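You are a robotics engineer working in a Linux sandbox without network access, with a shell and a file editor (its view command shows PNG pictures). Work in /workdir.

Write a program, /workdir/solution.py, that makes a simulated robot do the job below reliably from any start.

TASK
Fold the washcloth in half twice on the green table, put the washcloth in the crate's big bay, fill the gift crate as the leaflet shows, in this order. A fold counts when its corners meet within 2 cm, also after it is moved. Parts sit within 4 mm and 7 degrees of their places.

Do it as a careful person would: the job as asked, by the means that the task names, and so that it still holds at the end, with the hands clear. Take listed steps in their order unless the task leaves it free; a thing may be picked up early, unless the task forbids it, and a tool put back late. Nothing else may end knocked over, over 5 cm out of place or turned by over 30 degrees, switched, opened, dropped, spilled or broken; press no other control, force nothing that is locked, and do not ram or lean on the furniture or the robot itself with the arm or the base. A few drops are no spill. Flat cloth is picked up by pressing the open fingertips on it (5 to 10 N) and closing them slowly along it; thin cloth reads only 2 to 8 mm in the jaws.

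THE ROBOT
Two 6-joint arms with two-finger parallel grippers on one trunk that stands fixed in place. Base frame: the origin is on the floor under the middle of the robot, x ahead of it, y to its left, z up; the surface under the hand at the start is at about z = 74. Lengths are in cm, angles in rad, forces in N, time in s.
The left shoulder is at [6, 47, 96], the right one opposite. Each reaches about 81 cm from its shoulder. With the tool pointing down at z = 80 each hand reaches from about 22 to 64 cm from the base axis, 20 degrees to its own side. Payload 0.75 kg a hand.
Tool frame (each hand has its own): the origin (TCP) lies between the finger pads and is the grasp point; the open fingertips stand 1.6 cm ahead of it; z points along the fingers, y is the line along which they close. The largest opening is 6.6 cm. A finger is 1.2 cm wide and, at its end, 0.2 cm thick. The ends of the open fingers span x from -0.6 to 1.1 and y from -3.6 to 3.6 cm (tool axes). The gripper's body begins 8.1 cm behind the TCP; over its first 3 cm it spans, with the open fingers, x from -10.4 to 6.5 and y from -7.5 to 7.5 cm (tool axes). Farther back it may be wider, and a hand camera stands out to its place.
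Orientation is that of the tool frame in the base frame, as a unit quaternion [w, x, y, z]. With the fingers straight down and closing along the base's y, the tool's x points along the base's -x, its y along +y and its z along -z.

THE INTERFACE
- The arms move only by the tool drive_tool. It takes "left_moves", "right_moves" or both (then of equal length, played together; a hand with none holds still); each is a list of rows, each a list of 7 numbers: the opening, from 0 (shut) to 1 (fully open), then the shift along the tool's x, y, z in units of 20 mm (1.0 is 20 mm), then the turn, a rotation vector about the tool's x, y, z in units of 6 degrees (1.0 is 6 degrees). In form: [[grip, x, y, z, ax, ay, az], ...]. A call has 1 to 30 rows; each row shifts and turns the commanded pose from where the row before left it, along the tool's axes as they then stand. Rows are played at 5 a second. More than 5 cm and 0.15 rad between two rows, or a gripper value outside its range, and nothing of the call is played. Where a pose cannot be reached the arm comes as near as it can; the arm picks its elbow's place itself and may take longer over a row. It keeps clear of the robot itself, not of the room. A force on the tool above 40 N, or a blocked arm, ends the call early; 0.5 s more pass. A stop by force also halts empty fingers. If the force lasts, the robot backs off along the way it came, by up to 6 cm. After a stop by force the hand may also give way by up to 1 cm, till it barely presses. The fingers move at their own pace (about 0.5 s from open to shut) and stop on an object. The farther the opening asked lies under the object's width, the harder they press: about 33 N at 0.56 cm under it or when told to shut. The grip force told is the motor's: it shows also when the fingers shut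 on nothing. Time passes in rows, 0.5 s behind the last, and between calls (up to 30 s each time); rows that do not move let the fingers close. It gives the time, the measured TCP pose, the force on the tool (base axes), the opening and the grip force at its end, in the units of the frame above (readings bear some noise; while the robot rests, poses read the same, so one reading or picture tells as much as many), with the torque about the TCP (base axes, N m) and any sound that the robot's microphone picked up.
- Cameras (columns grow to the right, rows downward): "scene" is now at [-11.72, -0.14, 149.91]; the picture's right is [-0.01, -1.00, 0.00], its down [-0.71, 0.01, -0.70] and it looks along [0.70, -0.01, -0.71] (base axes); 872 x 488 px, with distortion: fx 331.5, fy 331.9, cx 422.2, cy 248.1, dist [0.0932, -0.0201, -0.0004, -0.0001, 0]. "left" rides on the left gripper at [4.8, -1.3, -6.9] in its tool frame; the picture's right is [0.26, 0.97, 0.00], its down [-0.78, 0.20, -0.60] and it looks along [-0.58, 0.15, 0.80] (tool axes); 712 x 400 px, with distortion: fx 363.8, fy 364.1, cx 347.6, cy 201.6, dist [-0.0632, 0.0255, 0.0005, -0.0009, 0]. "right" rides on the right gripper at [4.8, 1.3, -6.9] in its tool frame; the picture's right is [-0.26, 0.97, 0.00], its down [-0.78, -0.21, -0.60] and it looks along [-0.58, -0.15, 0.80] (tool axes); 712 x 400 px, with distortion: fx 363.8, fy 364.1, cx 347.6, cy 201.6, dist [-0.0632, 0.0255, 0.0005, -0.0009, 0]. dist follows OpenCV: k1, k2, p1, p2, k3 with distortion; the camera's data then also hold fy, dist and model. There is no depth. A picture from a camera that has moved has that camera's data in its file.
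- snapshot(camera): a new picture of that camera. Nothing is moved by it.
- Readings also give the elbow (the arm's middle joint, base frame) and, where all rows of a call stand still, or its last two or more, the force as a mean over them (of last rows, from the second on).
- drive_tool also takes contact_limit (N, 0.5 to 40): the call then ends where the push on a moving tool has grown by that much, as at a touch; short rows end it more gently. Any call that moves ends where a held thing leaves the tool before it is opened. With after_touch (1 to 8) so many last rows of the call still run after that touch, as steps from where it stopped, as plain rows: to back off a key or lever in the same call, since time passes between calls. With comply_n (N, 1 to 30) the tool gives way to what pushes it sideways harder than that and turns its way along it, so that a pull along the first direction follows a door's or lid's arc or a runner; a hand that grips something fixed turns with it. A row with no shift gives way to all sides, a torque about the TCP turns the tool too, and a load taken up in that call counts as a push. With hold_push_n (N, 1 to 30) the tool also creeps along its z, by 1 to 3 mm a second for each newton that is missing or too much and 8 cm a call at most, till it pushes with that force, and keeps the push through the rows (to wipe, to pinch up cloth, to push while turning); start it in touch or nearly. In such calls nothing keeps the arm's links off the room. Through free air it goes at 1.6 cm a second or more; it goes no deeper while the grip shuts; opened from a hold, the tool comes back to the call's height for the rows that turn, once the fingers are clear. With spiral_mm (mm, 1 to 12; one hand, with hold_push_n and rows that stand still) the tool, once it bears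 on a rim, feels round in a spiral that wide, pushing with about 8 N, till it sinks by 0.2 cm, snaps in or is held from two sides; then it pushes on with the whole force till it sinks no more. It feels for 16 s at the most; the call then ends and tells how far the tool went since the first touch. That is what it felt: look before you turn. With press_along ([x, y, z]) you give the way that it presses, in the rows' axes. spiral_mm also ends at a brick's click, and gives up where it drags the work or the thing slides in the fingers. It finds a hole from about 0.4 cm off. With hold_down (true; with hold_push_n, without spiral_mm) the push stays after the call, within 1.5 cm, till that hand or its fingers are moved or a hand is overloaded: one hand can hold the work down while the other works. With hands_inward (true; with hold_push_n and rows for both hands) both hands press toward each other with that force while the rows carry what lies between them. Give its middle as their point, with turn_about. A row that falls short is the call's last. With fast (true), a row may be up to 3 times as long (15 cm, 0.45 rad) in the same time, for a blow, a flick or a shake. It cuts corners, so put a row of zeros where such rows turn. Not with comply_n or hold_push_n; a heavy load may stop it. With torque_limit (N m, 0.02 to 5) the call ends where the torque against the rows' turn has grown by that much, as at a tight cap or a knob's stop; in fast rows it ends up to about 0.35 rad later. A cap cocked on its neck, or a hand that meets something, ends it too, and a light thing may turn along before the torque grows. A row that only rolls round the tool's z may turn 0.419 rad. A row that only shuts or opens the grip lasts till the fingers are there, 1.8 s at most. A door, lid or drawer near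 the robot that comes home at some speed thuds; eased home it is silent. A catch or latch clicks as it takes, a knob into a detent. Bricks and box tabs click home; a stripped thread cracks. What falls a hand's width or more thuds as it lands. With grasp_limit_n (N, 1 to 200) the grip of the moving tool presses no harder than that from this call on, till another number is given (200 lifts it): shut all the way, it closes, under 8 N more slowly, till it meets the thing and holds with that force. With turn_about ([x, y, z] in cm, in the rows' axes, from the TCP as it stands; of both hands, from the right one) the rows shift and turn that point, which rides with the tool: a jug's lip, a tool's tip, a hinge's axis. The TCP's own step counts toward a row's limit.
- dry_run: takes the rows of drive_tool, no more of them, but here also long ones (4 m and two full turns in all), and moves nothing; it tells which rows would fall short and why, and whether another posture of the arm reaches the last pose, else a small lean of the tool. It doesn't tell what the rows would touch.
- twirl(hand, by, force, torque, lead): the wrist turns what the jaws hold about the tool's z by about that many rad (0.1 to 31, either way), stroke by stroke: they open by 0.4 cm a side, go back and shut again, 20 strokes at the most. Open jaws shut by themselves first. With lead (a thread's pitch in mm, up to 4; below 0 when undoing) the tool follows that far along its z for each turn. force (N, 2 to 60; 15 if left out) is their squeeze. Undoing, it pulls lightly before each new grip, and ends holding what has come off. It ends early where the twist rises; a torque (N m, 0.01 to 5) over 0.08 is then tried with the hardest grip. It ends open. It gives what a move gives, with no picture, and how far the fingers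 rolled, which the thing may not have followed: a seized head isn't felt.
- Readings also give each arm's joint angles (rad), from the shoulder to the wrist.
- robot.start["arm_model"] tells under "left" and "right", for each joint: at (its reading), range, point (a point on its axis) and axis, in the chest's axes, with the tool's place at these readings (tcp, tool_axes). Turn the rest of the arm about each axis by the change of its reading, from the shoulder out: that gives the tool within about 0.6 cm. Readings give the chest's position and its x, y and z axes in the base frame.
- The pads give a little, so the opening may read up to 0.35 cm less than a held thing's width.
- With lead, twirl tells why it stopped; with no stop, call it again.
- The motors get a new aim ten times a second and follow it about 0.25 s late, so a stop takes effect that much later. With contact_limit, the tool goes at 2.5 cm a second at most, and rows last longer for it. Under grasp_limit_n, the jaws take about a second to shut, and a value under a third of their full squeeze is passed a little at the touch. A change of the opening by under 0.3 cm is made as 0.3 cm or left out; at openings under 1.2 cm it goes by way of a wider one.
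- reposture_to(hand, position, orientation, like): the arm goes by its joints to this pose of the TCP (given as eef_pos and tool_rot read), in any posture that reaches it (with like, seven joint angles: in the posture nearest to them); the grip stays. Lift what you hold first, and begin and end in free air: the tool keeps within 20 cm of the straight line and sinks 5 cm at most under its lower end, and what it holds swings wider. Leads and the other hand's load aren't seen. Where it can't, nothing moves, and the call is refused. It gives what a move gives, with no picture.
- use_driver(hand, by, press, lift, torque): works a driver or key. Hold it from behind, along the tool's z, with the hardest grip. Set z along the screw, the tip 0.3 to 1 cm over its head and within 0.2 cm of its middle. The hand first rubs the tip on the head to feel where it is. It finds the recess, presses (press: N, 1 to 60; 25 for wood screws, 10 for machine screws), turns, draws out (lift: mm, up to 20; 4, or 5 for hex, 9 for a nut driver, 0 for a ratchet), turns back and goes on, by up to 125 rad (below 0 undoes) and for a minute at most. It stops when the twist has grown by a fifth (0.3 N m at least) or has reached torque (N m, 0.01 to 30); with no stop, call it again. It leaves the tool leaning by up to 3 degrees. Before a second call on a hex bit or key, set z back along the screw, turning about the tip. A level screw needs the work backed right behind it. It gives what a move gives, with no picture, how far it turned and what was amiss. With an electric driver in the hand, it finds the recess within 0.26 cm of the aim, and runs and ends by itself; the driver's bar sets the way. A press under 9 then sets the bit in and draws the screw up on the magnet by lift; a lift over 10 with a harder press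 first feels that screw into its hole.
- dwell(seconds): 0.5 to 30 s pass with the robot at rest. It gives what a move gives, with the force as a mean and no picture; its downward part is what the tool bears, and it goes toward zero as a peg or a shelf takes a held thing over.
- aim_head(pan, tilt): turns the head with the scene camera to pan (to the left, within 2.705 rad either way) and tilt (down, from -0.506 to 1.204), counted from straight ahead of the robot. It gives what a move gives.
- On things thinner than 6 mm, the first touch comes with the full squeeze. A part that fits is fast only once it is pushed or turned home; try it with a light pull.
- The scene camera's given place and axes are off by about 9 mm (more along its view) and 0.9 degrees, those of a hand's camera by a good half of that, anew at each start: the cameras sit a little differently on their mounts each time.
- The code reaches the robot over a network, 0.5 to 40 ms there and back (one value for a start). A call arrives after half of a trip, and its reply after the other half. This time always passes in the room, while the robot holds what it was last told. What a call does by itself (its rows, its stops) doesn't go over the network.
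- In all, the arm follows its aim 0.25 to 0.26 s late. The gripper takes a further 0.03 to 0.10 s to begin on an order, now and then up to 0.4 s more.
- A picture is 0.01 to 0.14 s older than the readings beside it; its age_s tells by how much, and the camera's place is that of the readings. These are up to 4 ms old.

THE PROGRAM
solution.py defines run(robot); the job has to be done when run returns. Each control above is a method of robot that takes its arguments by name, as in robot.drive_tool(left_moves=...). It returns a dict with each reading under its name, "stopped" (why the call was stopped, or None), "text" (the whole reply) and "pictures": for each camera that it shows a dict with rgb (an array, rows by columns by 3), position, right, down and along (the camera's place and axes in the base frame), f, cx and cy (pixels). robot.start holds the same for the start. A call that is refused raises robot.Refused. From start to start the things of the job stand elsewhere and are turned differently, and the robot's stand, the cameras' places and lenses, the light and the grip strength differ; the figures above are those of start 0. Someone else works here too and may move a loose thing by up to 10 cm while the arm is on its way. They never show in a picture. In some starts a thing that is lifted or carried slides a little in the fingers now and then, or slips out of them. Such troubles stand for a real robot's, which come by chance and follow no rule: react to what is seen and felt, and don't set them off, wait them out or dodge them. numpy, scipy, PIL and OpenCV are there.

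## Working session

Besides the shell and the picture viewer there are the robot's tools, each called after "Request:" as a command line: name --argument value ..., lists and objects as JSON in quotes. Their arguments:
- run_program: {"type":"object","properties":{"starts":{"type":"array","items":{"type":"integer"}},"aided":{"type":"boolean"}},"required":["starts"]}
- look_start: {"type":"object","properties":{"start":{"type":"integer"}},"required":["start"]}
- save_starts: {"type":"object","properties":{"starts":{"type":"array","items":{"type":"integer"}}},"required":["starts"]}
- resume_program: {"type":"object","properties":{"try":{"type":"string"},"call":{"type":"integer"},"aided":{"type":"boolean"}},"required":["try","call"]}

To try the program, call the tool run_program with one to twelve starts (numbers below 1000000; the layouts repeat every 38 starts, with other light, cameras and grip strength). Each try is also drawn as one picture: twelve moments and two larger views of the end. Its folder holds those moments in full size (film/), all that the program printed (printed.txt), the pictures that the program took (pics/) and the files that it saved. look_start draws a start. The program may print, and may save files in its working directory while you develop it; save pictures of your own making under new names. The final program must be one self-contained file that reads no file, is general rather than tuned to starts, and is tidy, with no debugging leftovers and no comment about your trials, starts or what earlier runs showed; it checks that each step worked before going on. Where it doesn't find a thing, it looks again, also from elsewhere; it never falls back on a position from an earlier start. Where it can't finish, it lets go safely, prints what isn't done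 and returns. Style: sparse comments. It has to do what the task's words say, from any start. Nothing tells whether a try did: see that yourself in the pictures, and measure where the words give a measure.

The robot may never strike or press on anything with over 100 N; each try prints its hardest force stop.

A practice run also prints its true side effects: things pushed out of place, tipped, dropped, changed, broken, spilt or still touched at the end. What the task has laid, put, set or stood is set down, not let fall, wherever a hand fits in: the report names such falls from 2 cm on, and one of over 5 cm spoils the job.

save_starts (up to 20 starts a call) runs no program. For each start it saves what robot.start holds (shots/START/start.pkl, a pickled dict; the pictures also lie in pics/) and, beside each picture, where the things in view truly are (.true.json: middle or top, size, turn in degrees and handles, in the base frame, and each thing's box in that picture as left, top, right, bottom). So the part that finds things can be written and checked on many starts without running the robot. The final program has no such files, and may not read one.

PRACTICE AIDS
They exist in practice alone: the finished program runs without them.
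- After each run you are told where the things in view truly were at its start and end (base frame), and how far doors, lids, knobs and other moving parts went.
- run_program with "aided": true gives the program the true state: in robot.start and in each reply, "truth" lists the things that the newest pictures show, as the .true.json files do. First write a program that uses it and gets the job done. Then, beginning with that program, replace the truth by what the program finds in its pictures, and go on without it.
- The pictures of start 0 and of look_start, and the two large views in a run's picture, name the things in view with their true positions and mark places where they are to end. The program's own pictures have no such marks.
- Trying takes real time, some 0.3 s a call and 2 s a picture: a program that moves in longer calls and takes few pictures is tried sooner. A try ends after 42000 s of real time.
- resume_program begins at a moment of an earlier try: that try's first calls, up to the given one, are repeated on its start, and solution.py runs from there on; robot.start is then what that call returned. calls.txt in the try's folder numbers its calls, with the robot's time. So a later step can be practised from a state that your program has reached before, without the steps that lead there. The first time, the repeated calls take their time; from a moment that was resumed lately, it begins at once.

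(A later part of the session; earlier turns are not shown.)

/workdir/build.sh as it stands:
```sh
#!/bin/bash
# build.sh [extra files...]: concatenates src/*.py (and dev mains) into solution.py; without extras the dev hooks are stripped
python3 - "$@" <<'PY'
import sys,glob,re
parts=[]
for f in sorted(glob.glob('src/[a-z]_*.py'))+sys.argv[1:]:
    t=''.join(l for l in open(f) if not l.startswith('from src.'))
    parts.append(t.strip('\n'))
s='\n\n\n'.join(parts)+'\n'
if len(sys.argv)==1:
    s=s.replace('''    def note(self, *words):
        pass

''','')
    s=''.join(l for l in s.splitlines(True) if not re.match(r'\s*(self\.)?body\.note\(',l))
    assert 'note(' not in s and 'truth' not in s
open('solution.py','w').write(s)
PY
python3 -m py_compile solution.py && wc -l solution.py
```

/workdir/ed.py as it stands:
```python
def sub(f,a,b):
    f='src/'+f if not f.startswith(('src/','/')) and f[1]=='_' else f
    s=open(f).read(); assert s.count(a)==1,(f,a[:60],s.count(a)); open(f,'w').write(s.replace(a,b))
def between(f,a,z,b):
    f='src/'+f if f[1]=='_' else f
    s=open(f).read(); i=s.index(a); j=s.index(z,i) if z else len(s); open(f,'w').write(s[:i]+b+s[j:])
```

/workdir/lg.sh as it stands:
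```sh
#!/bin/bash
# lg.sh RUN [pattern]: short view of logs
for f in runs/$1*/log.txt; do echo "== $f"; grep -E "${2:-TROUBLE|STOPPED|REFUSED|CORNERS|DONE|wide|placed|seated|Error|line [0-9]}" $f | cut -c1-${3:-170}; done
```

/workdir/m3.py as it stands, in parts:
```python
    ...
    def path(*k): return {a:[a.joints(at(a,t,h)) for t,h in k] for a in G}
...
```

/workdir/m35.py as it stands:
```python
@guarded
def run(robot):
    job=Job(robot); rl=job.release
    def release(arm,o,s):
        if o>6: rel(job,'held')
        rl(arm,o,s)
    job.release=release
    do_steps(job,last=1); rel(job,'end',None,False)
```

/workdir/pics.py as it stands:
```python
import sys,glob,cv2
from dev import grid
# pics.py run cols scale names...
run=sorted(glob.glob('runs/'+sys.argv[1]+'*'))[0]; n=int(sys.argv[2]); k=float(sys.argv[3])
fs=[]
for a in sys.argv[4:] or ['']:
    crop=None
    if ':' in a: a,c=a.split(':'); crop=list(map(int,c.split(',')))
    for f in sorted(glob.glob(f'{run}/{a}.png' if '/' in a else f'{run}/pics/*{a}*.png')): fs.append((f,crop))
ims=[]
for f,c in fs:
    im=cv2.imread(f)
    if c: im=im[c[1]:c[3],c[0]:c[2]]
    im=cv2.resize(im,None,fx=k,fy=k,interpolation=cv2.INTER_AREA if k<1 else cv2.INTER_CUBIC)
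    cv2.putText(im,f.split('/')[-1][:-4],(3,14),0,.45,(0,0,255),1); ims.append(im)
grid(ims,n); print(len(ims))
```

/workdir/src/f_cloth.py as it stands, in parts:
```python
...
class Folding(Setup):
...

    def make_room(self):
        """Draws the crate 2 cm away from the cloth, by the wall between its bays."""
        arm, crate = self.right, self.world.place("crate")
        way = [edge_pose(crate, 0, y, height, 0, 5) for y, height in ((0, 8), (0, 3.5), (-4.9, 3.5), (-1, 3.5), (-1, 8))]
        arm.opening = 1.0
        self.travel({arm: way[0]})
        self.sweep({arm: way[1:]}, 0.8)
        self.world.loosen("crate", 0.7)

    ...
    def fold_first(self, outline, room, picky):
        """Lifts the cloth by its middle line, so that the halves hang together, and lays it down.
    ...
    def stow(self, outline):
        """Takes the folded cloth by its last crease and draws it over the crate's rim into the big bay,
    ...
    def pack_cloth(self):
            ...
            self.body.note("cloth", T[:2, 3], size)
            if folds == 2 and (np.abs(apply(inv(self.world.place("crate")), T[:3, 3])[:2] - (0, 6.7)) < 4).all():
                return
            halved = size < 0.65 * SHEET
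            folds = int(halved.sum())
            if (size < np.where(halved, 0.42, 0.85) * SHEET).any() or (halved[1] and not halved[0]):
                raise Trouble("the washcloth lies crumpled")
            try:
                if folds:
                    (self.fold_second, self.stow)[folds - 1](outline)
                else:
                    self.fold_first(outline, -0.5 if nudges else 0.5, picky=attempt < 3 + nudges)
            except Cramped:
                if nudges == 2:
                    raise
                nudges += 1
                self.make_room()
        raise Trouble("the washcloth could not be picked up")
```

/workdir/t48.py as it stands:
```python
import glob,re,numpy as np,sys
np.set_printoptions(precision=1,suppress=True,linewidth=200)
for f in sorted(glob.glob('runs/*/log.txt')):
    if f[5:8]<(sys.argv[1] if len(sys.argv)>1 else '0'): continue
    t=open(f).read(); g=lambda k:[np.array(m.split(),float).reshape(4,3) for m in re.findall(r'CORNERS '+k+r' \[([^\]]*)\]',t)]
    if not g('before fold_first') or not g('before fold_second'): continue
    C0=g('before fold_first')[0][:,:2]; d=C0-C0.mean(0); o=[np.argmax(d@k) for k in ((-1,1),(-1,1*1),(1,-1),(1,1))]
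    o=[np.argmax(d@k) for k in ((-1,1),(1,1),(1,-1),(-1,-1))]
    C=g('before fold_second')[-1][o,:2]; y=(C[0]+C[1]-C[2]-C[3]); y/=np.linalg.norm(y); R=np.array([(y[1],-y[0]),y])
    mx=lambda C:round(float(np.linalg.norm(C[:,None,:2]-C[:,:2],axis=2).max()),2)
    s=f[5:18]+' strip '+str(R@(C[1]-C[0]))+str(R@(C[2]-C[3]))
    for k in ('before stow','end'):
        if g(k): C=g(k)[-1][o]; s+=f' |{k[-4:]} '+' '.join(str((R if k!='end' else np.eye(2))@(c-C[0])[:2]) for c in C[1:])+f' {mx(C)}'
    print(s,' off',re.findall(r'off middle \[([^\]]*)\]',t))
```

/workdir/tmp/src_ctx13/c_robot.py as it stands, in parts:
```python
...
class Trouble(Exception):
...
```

```bash
cd /workdir; ./lg.sh 084 "." 220 | grep -v -E "jar|fit|observe"; python3 - <<'EOF'
import glob,os,subprocess
fs=[os.path.basename(f)[:-4]+':220,170,520,330' for f in sorted(glob.glob('runs/084*/pics/*scene.png'))][-6:]
subprocess.run(['python3','pics.py','084','3','1.4']+fs)
EOF
```

```text
== runs/084_start48/log.txt
023 RACK start (40.30 32.40 74.70) -108.00 0 [33.  21.8 32.8 -7.6 62.1 -7.4 62.5 21.6] ([3.5 0.1 0. ] [ 2.6 -0.2 -0.4])
027 RACK pressed (40.40 32.40 74.70) -108.00 0 [33.  21.8 33.5 -7.  62.1 -7.4 62.5 21.6] ([-12.3   8.2  30.5] [-4.5 -7.  18.8])
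028 [-0.52 -1.67  0.1  -0.11 -0.08 -0.04]
029 RACK drag0 (40.40 32.30 74.70) -108.00 0 [33.  21.  33.5 -8.8 62.8 -7.8 62.5 21.6] ([-8.5  6.6 27.2] [ 3.8 13.  28.1])
030 [-0.24 -2.79  0.1  -0.12 -0.08 -0.05]
031 RACK drag1 (40.50 32.30 74.70) -108.00 0 [33.6 20.4 33.4 -9.5 62.8 -8.1 62.3 21.4] ([-7.4  4.2 23.4] [ 6.6 18.3 26.3])
032 [ 0.1  -3.46  0.01 -0.14 -0.1  -0.06]
033 RACK drag2 (40.50 32.20 74.70) -108.00 0 [33.8 20.2 33.1 -9.7 62.3 -8.4 62.  20.9] ([-7.2  3.8 25. ] [ 8.3 23.8 26.5])
034 STOPPED drive_tool stopped in row 7 (right hand): the force on the tool passed its limit at 40 N (the readings are from after the stop); the commanded pose is now the measured one
034 [ 0.41 -3.99 -0.23 -0.16 -0.11 -0.07]
035 RACK drag3 (41.30 30.10 74.70) -114.00 0 [ 32.9  18.8  32.9 -11.   62.   -9.3  61.4  20.1] ([ 0.7 -1.6  0.9] [-2.9 -2.5  2.6])
036 [-1.17 -3.37 -0.05 -0.22 -0.16 -0.08]
037 RACK drag4 (41.30 30.10 74.70) -114.00 0 [ 32.8  18.6  34.5 -10.8  62.   -9.3  61.5  20.2] ([-9.8  6.2 23.3] [-3.3 -1.2 17.1])
038 [-3.51  1.63  0.16 -0.22 -0.18 -0.06]
039 RACK drag5 (41.40 30.10 74.70) -114.00 0 [33.  18.9 39.5 -7.8 61.3 -9.6 61.5 20.2] ([-10.6   5.4  24.2] [ -4.4 -10.   23.3])
041 RACK up (41.40 30.10 74.70) -114.00 0 [33.1 19.1 38.9 -9.2 61.2 -9.5 61.5 20.2] ([-11.8   6.4  26.8] [ 0.3  0.6 -2.6])
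047 RACK end (41.40 30.10 74.70) -114.00 0 [33.1 19.2 38.9 -9.2 61.2 -9.5 61.5 20.2] ([ 3.4  0.1 -0.8] [ 2.9 -0.3  1.7])
6
```

View /workdir/tmp/m.png

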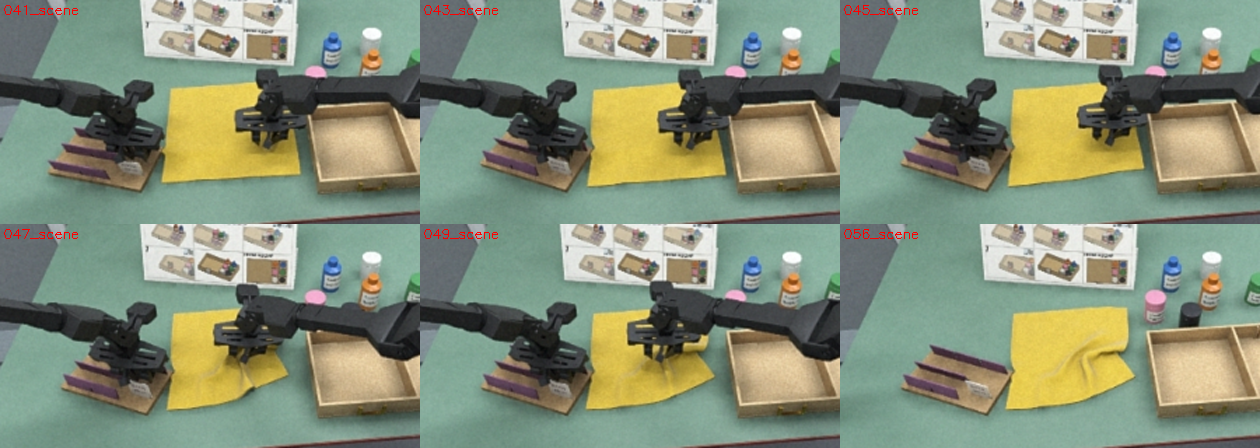

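```bash
cd /workdir
python3 - <<'EOF'
from ed import *
between('f_cloth.py','    def rack_gap(self, outline):','    def shift_crate(self):','')
sub('f_cloth.py','def shift_crate(self):','def make_room(self):')
between('f_cloth.py','            gap = self.rack_gap(outline).min()','        raise Trouble("the washcloth could not be picked up")','''            try:
                if folds:
                    (self.fold_second, self.stow)[folds - 1](outline)
                else:
                    self.fold_first(outline, -0.5 if nudges else 0.5, picky=attempt < 3 + nudges)
            except Cramped:
                if nudges == 2:
                    raise
                nudges += 1
                self.make_room()
''')
EOF
grep -n "DRAPE" src/f_cloth.py; ./build.sh spy.py kit.py full.py lab2.py m35.py
```

```text
8:DRAPE = ((19, 15.8, 12), (18, 14.8, 15), (9.6, 11.8, 50), (4.3, 6, 55), (0, 1.2, 30))
92:            for x, height, tilt in DRAPE]
2415 solution.py
```

Request:
run_program --starts '[38,39,52,41,46]' --aided true

```text
start 38: the program ran to its end; ended at 143 s after 92 calls; force stops 0; side effects: none; picture: runs/085_start38/film.png
truly, at the start (base frame, cm): washcloth middle [48.6, 6.9, 74.4], its own corners [[33.4, 21.1, 74.3], [34.1, -8.1, 74.3], [63.3, -7.2, 74.4], [63.1, 21.8, 74.3]], 98% lying open; green table top [65.5, -3.0, 74.0], turned -90.0 degrees; crate's big bay top [38.3, -23.3, 74.6], turned -90.0 degrees; long divider middle [42.2, 31.2, 76.5], turned -108.0 degrees; short divider middle [38.9, 35.6, 76.5], turned -108.0 degrees; short divider middle [34.6, 37.0, 76.5], turned -108.0 degrees; gift card middle [33.6, 26.4, 77.2], turned -108.0 degrees; bath oil bottle middle [68.2, -17.7, 78.9], turned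 -158.0 degrees; bath foam bottle middle [60.1, -37.6, 78.9], turned 52.0 degrees; bath salt jar middle [54.5, -25.8, 77.7], turned -105.0 degrees; body scrub jar middle [79.7, -38.3, 77.7], turned 30.0 degrees; body butter jar middle [56.4, -52.3, 77.2], turned 41.0 degrees; clay mask jar middle [55.2, -18.2, 77.2], turned -180.0 degrees; gift crate middle [38.0, -30.0, 76.6], turned -90.0 degrees; divider rack middle [37.9, 32.6, 74.7], turned -108.0 degrees
truly, at the end (base frame, cm): washcloth middle [40.1, -22.4, 75.9], its own corners [[46.4, -15.1, 75.7], [46.0, -16.1, 77.8], [46.3, -15.1, 77.9], [46.7, -15.1, 77.3]], 26% lying open; green table top [65.5, -3.0, 74.0], turned -90.0 degrees; crate's big bay top [38.3, -24.6, 74.6], turned -90.0 degrees; long divider middle [42.2, 31.2, 76.5], turned -108.0 degrees; short divider middle [38.9, 35.6, 76.5], turned -108.0 degrees; short divider middle [34.6, 37.0, 76.5], turned -108.0 degrees; gift card middle [33.6, 26.4, 77.2], turned -108.0 degrees; bath oil bottle middle [68.2, -17.7, 78.9], turned -158.0 degrees; bath foam bottle middle [60.1, -37.6, 78.9], turned 52.0 degrees; bath salt jar middle [54.5, -25.8, 77.7], turned -105.0 degrees; body scrub jar middle [79.7, -38.3, 77.7], turned 30.0 degrees; body butter jar middle [56.4, -52.3, 77.2], turned 41.0 degrees; clay mask jar middle [55.2, -18.2, 77.2], turned -180.0 degrees; gift crate middle [38.1, -31.3, 76.6], turned -90.0 degrees; divider rack middle [37.9, 32.6, 74.7], turned -108.0 degrees

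start 39: the program ran to its end; ended at 126 s after 85 calls; force stops 0; side effects: none; picture: runs/085_start39/film.png
truly, at the start (base frame, cm): washcloth middle [42.2, 5.2, 74.4], its own corners [[27.4, 20.0, 74.3], [27.2, -9.4, 74.3], [56.5, -9.3, 74.4], [57.2, 19.6, 74.3]], 100% lying open; green table top [65.5, -3.0, 74.0], turned -90.0 degrees; crate's big bay top [38.3, -23.3, 74.6], turned -90.0 degrees; long divider middle [45.6, 32.4, 76.5], turned -94.0 degrees; short divider middle [41.3, 36.0, 76.5], turned -94.0 degrees; short divider middle [36.8, 36.3, 76.5], turned -94.0 degrees; gift card middle [38.3, 25.7, 77.2], turned -94.0 degrees; bath oil bottle middle [66.1, -30.2, 78.9], turned -20.0 degrees; bath foam bottle middle [55.2, -48.0, 78.9], turned 92.0 degrees; bath salt jar middle [75.2, -31.2, 77.7], turned 9.0 degrees; body scrub jar middle [67.7, -40.3, 77.7], turned 106.0 degrees; body butter jar middle [62.2, -20.0, 77.2], turned 94.0 degrees; clay mask jar middle [67.8, -52.2, 77.2], turned 135.0 degrees; lane divider middle [61.0, -80.5, 76.9], turned -90.0 degrees; lane divider middle [61.0, -85.5, 76.9], turned -90.0 degrees; divider rack middle [41.1, 32.8, 74.7], turned -94.0 degrees
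truly, at the end (base frame, cm): washcloth middle [39.9, -21.2, 76.0], its own corners [[46.3, -14.0, 74.9], [47.1, -15.7, 76.8], [47.4, -14.4, 76.0], [47.6, -14.5, 75.3]], 24% lying open; green table top [65.5, -3.0, 74.0], turned -90.0 degrees; crate's big bay top [38.3, -23.3, 74.6], turned -90.0 degrees; long divider middle [45.6, 32.4, 76.5], turned -94.0 degrees; short divider middle [41.3, 36.0, 76.5], turned -94.0 degrees; short divider middle [36.8, 36.3, 76.5], turned -94.0 degrees; gift card middle [38.3, 25.7, 77.2], turned -94.0 degrees; bath oil bottle middle [66.1, -30.2, 78.9], turned -20.0 degrees; bath foam bottle middle [55.2, -48.0, 78.9], turned 92.0 degrees; bath salt jar middle [75.2, -31.2, 77.7], turned 9.0 degrees; body scrub jar middle [67.7, -40.3, 77.7], turned 106.0 degrees; body butter jar middle [62.2, -20.0, 77.2], turned 94.0 degrees; clay mask jar middle [67.8, -52.2, 77.2], turned 135.0 degrees; gift crate middle [38.0, -30.0, 76.6], turned -90.0 degrees; divider rack middle [41.1, 32.8, 74.7], turned -94.0 degrees

start 52: the program ran to its end; ended at 138 s after 86 calls; force stops 0; side effects: none; picture: runs/085_start52/film.png
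truly, at the start (base frame, cm): washcloth middle [40.6, 7.0, 74.4], its own corners [[26.1, 22.1, 74.3], [25.3, -7.4, 74.3], [54.6, -7.9, 74.4], [55.9, 21.0, 74.3]], 100% lying open; green table top [65.5, -3.0, 74.0], turned -90.0 degrees; crate's big bay top [38.3, -23.3, 74.6], turned -90.0 degrees; long divider middle [38.8, 35.3, 76.5], turned -59.0 degrees; short divider middle [33.3, 35.7, 76.5], turned -59.0 degrees; short divider middle [29.4, 33.4, 76.5], turned -59.0 degrees; gift card middle [36.8, 25.7, 77.2], turned -59.0 degrees; bath oil bottle middle [58.4, -38.6, 78.9], turned 176.0 degrees; bath foam bottle middle [59.2, -47.2, 78.9], turned 171.0 degrees; bath salt jar middle [64.5, -13.5, 77.7], turned -125.0 degrees; body scrub jar middle [62.3, -23.5, 77.7], turned 150.0 degrees; body butter jar middle [53.4, -20.8, 77.2], turned -75.0 degrees; clay mask jar middle [71.8, -46.3, 77.2], turned -25.0 degrees; gift crate middle [38.0, -30.0, 76.6], turned -90.0 degrees; divider rack middle [34.9, 33.0, 74.7], turned -59.0 degrees
truly, at the end (base frame, cm): washcloth middle [40.2, -22.1, 76.1], its own corners [[46.9, -15.3, 75.4], [45.9, -16.4, 77.7], [47.3, -15.8, 77.1], [47.6, -14.9, 77.5]], 25% lying open; green table top [65.5, -3.0, 74.0], turned -90.0 degrees; crate's big bay top [38.4, -24.5, 74.6], turned -90.0 degrees; long divider middle [38.8, 35.3, 76.5], turned -59.0 degrees; short divider middle [33.3, 35.7, 76.5], turned -59.0 degrees; short divider middle [29.4, 33.4, 76.5], turned -59.0 degrees; gift card middle [36.8, 25.7, 77.2], turned -59.0 degrees; bath oil bottle middle [58.4, -38.6, 78.9], turned 176.0 degrees; bath foam bottle middle [59.2, -47.2, 78.9], turned 171.0 degrees; bath salt jar middle [64.5, -13.5, 77.7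], turned -125.0 degrees; body scrub jar middle [62.3, -23.5, 77.7], turned 150.0 degrees; body butter jar middle [53.4, -20.8, 77.2], turned -75.0 degrees; clay mask jar middle [71.8, -46.3, 77.2], turned -25.0 degrees; divider rack middle [34.9, 33.0, 74.7], turned -59.0 degrees; gift crate middle [38.2, -31.2, 76.6], turned -90.0 degrees

start 41: the program ran to its end; ended at 134 s after 89 calls; force stops 0; side effects: none; picture: runs/085_start41/film.png
truly, at the start (base frame, cm): washcloth middle [48.0, -3.7, 74.4], its own corners [[34.2, 11.9, 74.3], [32.1, -17.4, 74.3], [61.3, -19.2, 74.4], [63.9, 9.7, 74.3]], 99% lying open; green table top [65.5, -13.0, 74.0], turned -90.0 degrees; crate's big bay top [38.3, -33.3, 74.6], turned -90.0 degrees; long divider middle [49.7, 30.9, 76.5], turned -103.0 degrees; short divider middle [46.0, 35.0, 76.5], turned -103.0 degrees; short divider middle [41.6, 36.1, 76.5], turned -103.0 degrees; gift card middle [41.5, 25.4, 77.2], turned -103.0 degrees; bath oil bottle middle [64.2, -40.3, 78.9], turned -91.0 degrees; bath foam bottle middle [64.7, -60.0, 78.9], turned 73.0 degrees; bath salt jar middle [72.4, -41.8, 77.7], turned 24.0 degrees; body scrub jar middle [69.4, -52.4, 77.7], turned 0.0 degrees; body butter jar middle [61.0, -29.1, 77.2], turned -119.0 degrees; clay mask jar middle [56.8, -40.6, 77.2], turned -102.0 degrees; gift crate middle [38.0, -40.0, 76.6], turned -90.0 degrees; divider rack middle [45.3, 31.9, 74.7], turned -103.0 degrees
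truly, at the end (base frame, cm): washcloth middle [40.4, -31.0, 76.0], its own corners [[47.3, -24.9, 75.0], [46.9, -24.8, 77.3], [47.2, -23.8, 77.3], [47.6, -23.8, 76.0]], 25% lying open; green table top [65.5, -13.0, 74.0], turned -90.0 degrees; crate's big bay top [38.3, -33.3, 74.6], turned -90.0 degrees; long divider middle [49.7, 30.9, 76.5], turned -103.0 degrees; short divider middle [46.0, 35.0, 76.5], turned -103.0 degrees; short divider middle [41.6, 36.1, 76.5], turned -103.0 degrees; gift card middle [41.5, 25.4, 77.2], turned -103.0 degrees; bath oil bottle middle [64.2, -40.3, 78.9], turned -91.0 degrees; bath foam bottle middle [64.7, -60.0, 78.9], turned 73.0 degrees; bath salt jar middle [72.4, -41.8, 77.7], turned 24.0 degrees; body scrub jar middle [69.4, -52.4, 77.7], turned 0.0 degrees; body butter jar middle [61.0, -29.1, 77.2], turned -119.0 degrees; clay mask jar middle [56.8, -40.6, 77.2], turned -102.0 degrees; gift crate middle [38.0, -40.0, 76.6], turned -90.0 degrees; divider rack middle [45.3, 31.9, 74.7], turned -103.0 degrees

start 46: the program ran to its end; ended at 130 s after 86 calls; force stops 0; side effects: none; picture: runs/085_start46/film.png
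truly, at the start (base frame, cm): washcloth middle [43.4, 5.8, 74.4], its own corners [[28.1, 20.1, 74.3], [29.0, -9.3, 74.3], [58.2, -8.2, 74.4], [57.9, 20.7, 74.3]], 99% lying open; green table top [65.5, -3.0, 74.0], turned -90.0 degrees; crate's big bay top [38.3, -23.3, 74.6], turned -90.0 degrees; long divider middle [44.2, 35.7, 76.5], turned -120.0 degrees; short divider middle [41.9, 40.7, 76.5], turned -120.0 degrees; short divider middle [38.0, 42.9, 76.5], turned -120.0 degrees; gift card middle [34.8, 32.8, 77.2], turned -120.0 degrees; bath oil bottle middle [61.7, -36.9, 78.9], turned -88.0 degrees; bath foam bottle middle [65.6, -24.9, 78.9], turned 24.0 degrees; bath salt jar middle [69.8, -35.6, 77.7], turned 72.0 degrees; body scrub jar middle [53.9, -38.2, 77.7], turned -33.0 degrees; body butter jar middle [67.2, -45.0, 77.2], turned 36.0 degrees; clay mask jar middle [59.3, -13.4, 77.2], turned -96.0 degrees; divider rack middle [40.3, 37.9, 74.7], turned -120.0 degrees; lane divider middle [61.0, -80.5, 76.9], turned -90.0 degrees; gift crate middle [38.0, -30.0, 76.6], turned -90.0 degrees
truly, at the end (base frame, cm): washcloth middle [39.6, -20.6, 76.0], its own corners [[45.7, -13.8, 75.5], [46.1, -14.9, 77.6], [47.1, -14.0, 77.5], [46.8, -13.8, 77.0]], 24% lying open; green table top [65.5, -3.0, 74.0], turned -90.0 degrees; crate's big bay top [38.3, -23.3, 74.6], turned -90.0 degrees; long divider middle [44.2, 35.7, 76.5], turned -120.0 degrees; short divider middle [41.9, 40.7, 76.5], turned -120.0 degrees; short divider middle [38.0, 42.9, 76.5], turned -120.0 degrees; gift card middle [34.8, 32.8, 77.2], turned -120.0 degrees; bath oil bottle middle [61.7, -36.9, 78.9], turned -88.0 degrees; bath foam bottle middle [65.6, -24.9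, 78.9], turned 24.0 degrees; bath salt jar middle [69.8, -35.6, 77.7], turned 72.0 degrees; body scrub jar middle [53.9, -38.2, 77.7], turned -33.0 degrees; body butter jar middle [67.2, -45.0, 77.2], turned 36.0 degrees; clay mask jar middle [59.3, -13.4, 77.2], turned -96.0 degrees; divider rack middle [40.3, 37.9, 74.7], turned -120.0 degrees; gift crate middle [38.0, -30.0, 76.6], turned -90.0 degrees
```

```bash
cd /workdir; python3 t48.py 085; ./lg.sh 085 "crease|trailing|REL|TROUBLE|STOPPED|drawn|Error" 170
```

```text
085_start38/l strip [0.7 1.1][0.5 1.3] |stow [0.7 1.1] [0.2 0.8] [-0.2 -0.2] 1.58 |end [0.3 0. ] [-0.1  0. ] [-0.4 -1. ] 1.22  off ['-0.05  0.33']
085_start39/l strip [0.9 1.2][0.7 1.2] |stow [1.  1.1] [0.5 1.4] [-0.1  0.2] 1.49 |end [ 1.3 -0.5] [ 1.1 -0.4] [ 0.8 -1.7] 1.88  off ['0.15 0.12']
085_start41/l strip [0.8 1. ][0.5 1.2] |stow [0.7 1. ] [0.1 1.3] [-0.2 -0.1] 1.43 |end [0.3 1.1] [-0.1  1.1] [-0.4  0.1] 1.22  off ['0.12 0.58']
085_start46/l strip [1.1 1.1][0.9 1.1] |stow [1.2 1.1] [1.3 0.7] [ 0.5 -0.3] 1.63 |end [1.1 0. ] [ 1.4 -0.2] [ 0.4 -1.1] 1.41  off ['0.15 0.51']
085_start52/l strip [0.7 1.3][0.7 1.4] |stow [0.8 1.3] [0.3 1. ] [-1.   0.5] 1.97 |end [0.7 0.4] [ 0.4 -0.5] [-1.  -1.1] 2.27  off ['-0.02  0.2 ']
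== runs/085_start38/log.txt
058 drawn [-0.06  2.18  0.    0.    0.   -0.04] 1.10 -15.47 -0.05
060 crease high -0.49 15.11
086 trailing [ 7.31 29.05  1.3 ] 19.30
088 REL held [ 8.46 16.15  1.7 ] top [-0.69 -0.9   2.1 ] 3rd [-0.1 -0.   2.2] 2nd [0.3 0.  1.6] xy 1.35 3d 2.39 w 1.37
092 REL end [ 8.46 16.15  1.7 ] top [-0.39 -1.    2.1 ] 3rd [-0.1 -0.   2.2] 2nd [0.3 0.  1.6] xy 1.22 3d 2.36 w 6.38
== runs/085_start39/log.txt
051 drawn [ 0.43  2.79  0.    0.    0.   -0.04] 1.13 -15.52 0.05
053 crease high -0.72 15.05
055 crease high -0.58
057 crease high -0.40
079 trailing [ 8.41 29.1   1.3 ] 20.26
081 REL held [ 8.49 16.13  0.9 ] top [ 0.6 -1.6  1.9] 3rd [ 0.9 -0.4  1.2] 2nd [ 1.3 -0.6  0.5] xy 1.71 3d 2.56 w 1.00
085 REL end [ 8.49 16.13  0.9 ] top [ 0.8 -1.7  1.9] 3rd [ 1.1 -0.4  1.1] 2nd [ 1.3 -0.5  0.4] xy 1.88 3d 2.67 w 6.36
== runs/085_start41/log.txt
055 drawn [-0.03 -0.14  0.    0.    0.   -0.  ] 1.09 -15.37 0.00
057 crease high -0.69 15.31
059 crease high -0.37
083 trailing [ 8.   29.03  1.3 ] 19.21
085 REL held [ 9.26 15.48  1.  ] top [-0.6  0.1  2.4] 3rd [-0.21  1.1   2.4 ] 2nd [0.29 1.1  1.  ] xy 1.35 3d 2.65 w 1.06
089 REL end [ 9.26 15.49  1.  ] top [-0.4  0.1  2.3] 3rd [-0.11  1.1   2.3 ] 2nd [0.29 1.1  1.  ] xy 1.22 3d 2.55 w 6.37
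== runs/085_start46/log.txt
052 drawn [ 0.48  2.44  0.    0.    0.   -0.02] 1.08 -15.51 0.05
054 crease high -0.87 15.22
056 crease high -0.38
080 trailing [ 8.65 27.59  1.3 ] 17.10
082 REL held [ 7.61 15.78  1.5 ] top [ 0.39 -1.1   2.1 ] 3rd [ 1.4  -0.21  2.  ] 2nd [ 1.1  -0.01  1.5 ] xy 1.41 3d 2.45 w 1.36
086 REL end [ 7.61 15.78  1.5 ] top [ 0.39 -1.1   2.1 ] 3rd [ 1.4  -0.21  2.  ] 2nd [ 1.1  -0.01  1.5 ] xy 1.41 3d 2.45 w 6.36
== runs/085_start52/log.txt
057 drawn [-0.01  2.07  0.    0.    0.   -0.05] 1.21 -15.46 0.04
059 crease high 0.17 15.32
080 trailing [ 8.18 28.09  1.3 ] 18.36
082 REL held [ 8.67 16.07  1.5 ] top [-1.1 -0.9  2.4] 3rd [ 0.4 -0.5  1.6] 2nd [0.8 0.4 2. ] xy 2.30 3d 2.79 w 1.31
086 REL end [ 8.77 16.07  1.4 ] top [-1.  -1.1  2.3] 3rd [ 0.4 -0.5  1.7] 2nd [0.7 0.4 2.1] xy 2.27 3d 2.74 w 6.42
```

```bash
cd /workdir && ls && wc -l src/*.py && cat build.sh
```

```text
__pycache__
build.sh
build0.sh
cl.py
cl2.py
dev.py
ed.py
full.py
hp.py
kin.py
kit.py
lab2.py
lg.sh
lib0.py
lint.py
m1.py
m10.py
m11.py
m12.py
m13.py
m14.py
m15.py
m16.py
m17.py
m18.py
m19.py
m2.py
m20.py
m21.py
m22.py
m23.py
m24.py
m25.py
m26.py
m27.py
m28.py
m29.py
m3.py
m30.py
m31.py
m32.py
m33.py
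m34.py
m35.py
m36.py
m37.py
m38.py
m4.py
m5.py
m6.py
m7.py
m8.py
m9.py
m_cal.py
m_fr.py
mk.sh
mk3.sh
off.py
pics
pics.py
pinchlab.py
rect.py
res.sh
runs
sheet.py
shots
solution.py
spy.py
src
start0
t1.py
t10.py
t11.py
t12.py
t13.py
t14.py
t15.py
t16.py
t17.py
t18.py
t19.py
t2.py
t20.py
t21.py
t22.py
t23.py
t24.py
t25.py
t26.py
t27.py
t28.py
t29.py
t3.py
t30.py
t31.py
t32.py
t33.py
t34.py
t35.py
t36.py
t37.py
t38.py
t39.py
t4.py
t40.py
t41.py
t42.py
t43.py
t44.py
t45.py
t46.py
t47.py
t48.py
t49.py
t5.py
t50.py
t51.py
t52.py
t53.py
t54.py
t55.py
t56.py
t57.py
t6.py
t7.py
t8.py
t9.py
tmp
truth.py
    72 src/a_base.py
   322 src/b_vision.py
   291 src/c_robot.py
   314 src/d_world.py
   183 src/e_setup.py
   359 src/f_cloth.py
   405 src/g_plates.py
   258 src/h_jars.py
    50 src/i_job.py
  2254 total
#!/bin/bash
# build.sh [extra files...]: concatenates src/*.py (and dev mains) into solution.py; without extras the dev hooks are stripped
python3 - "$@" <<'PY'
import sys,glob,re
parts=[]
for f in sorted(glob.glob('src/[a-z]_*.py'))+sys.argv[1:]:
    t=''.join(l for l in open(f) if not l.startswith('from src.'))
    parts.append(t.strip('\n'))
s='\n\n\n'.join(parts)+'\n'
if len(sys.argv)==1:
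    s=s.replace('''    def note(self, *words):
        pass

''','')
    s=''.join(l for l in s.splitlines(True) if not re.match(r'\s*(self\.)?body\.note\(',l))
    assert 'note(' not in s and 'truth' not in s
open('solution.py','w').write(s)
PY
python3 -m py_compile solution.py && wc -l solution.py
```

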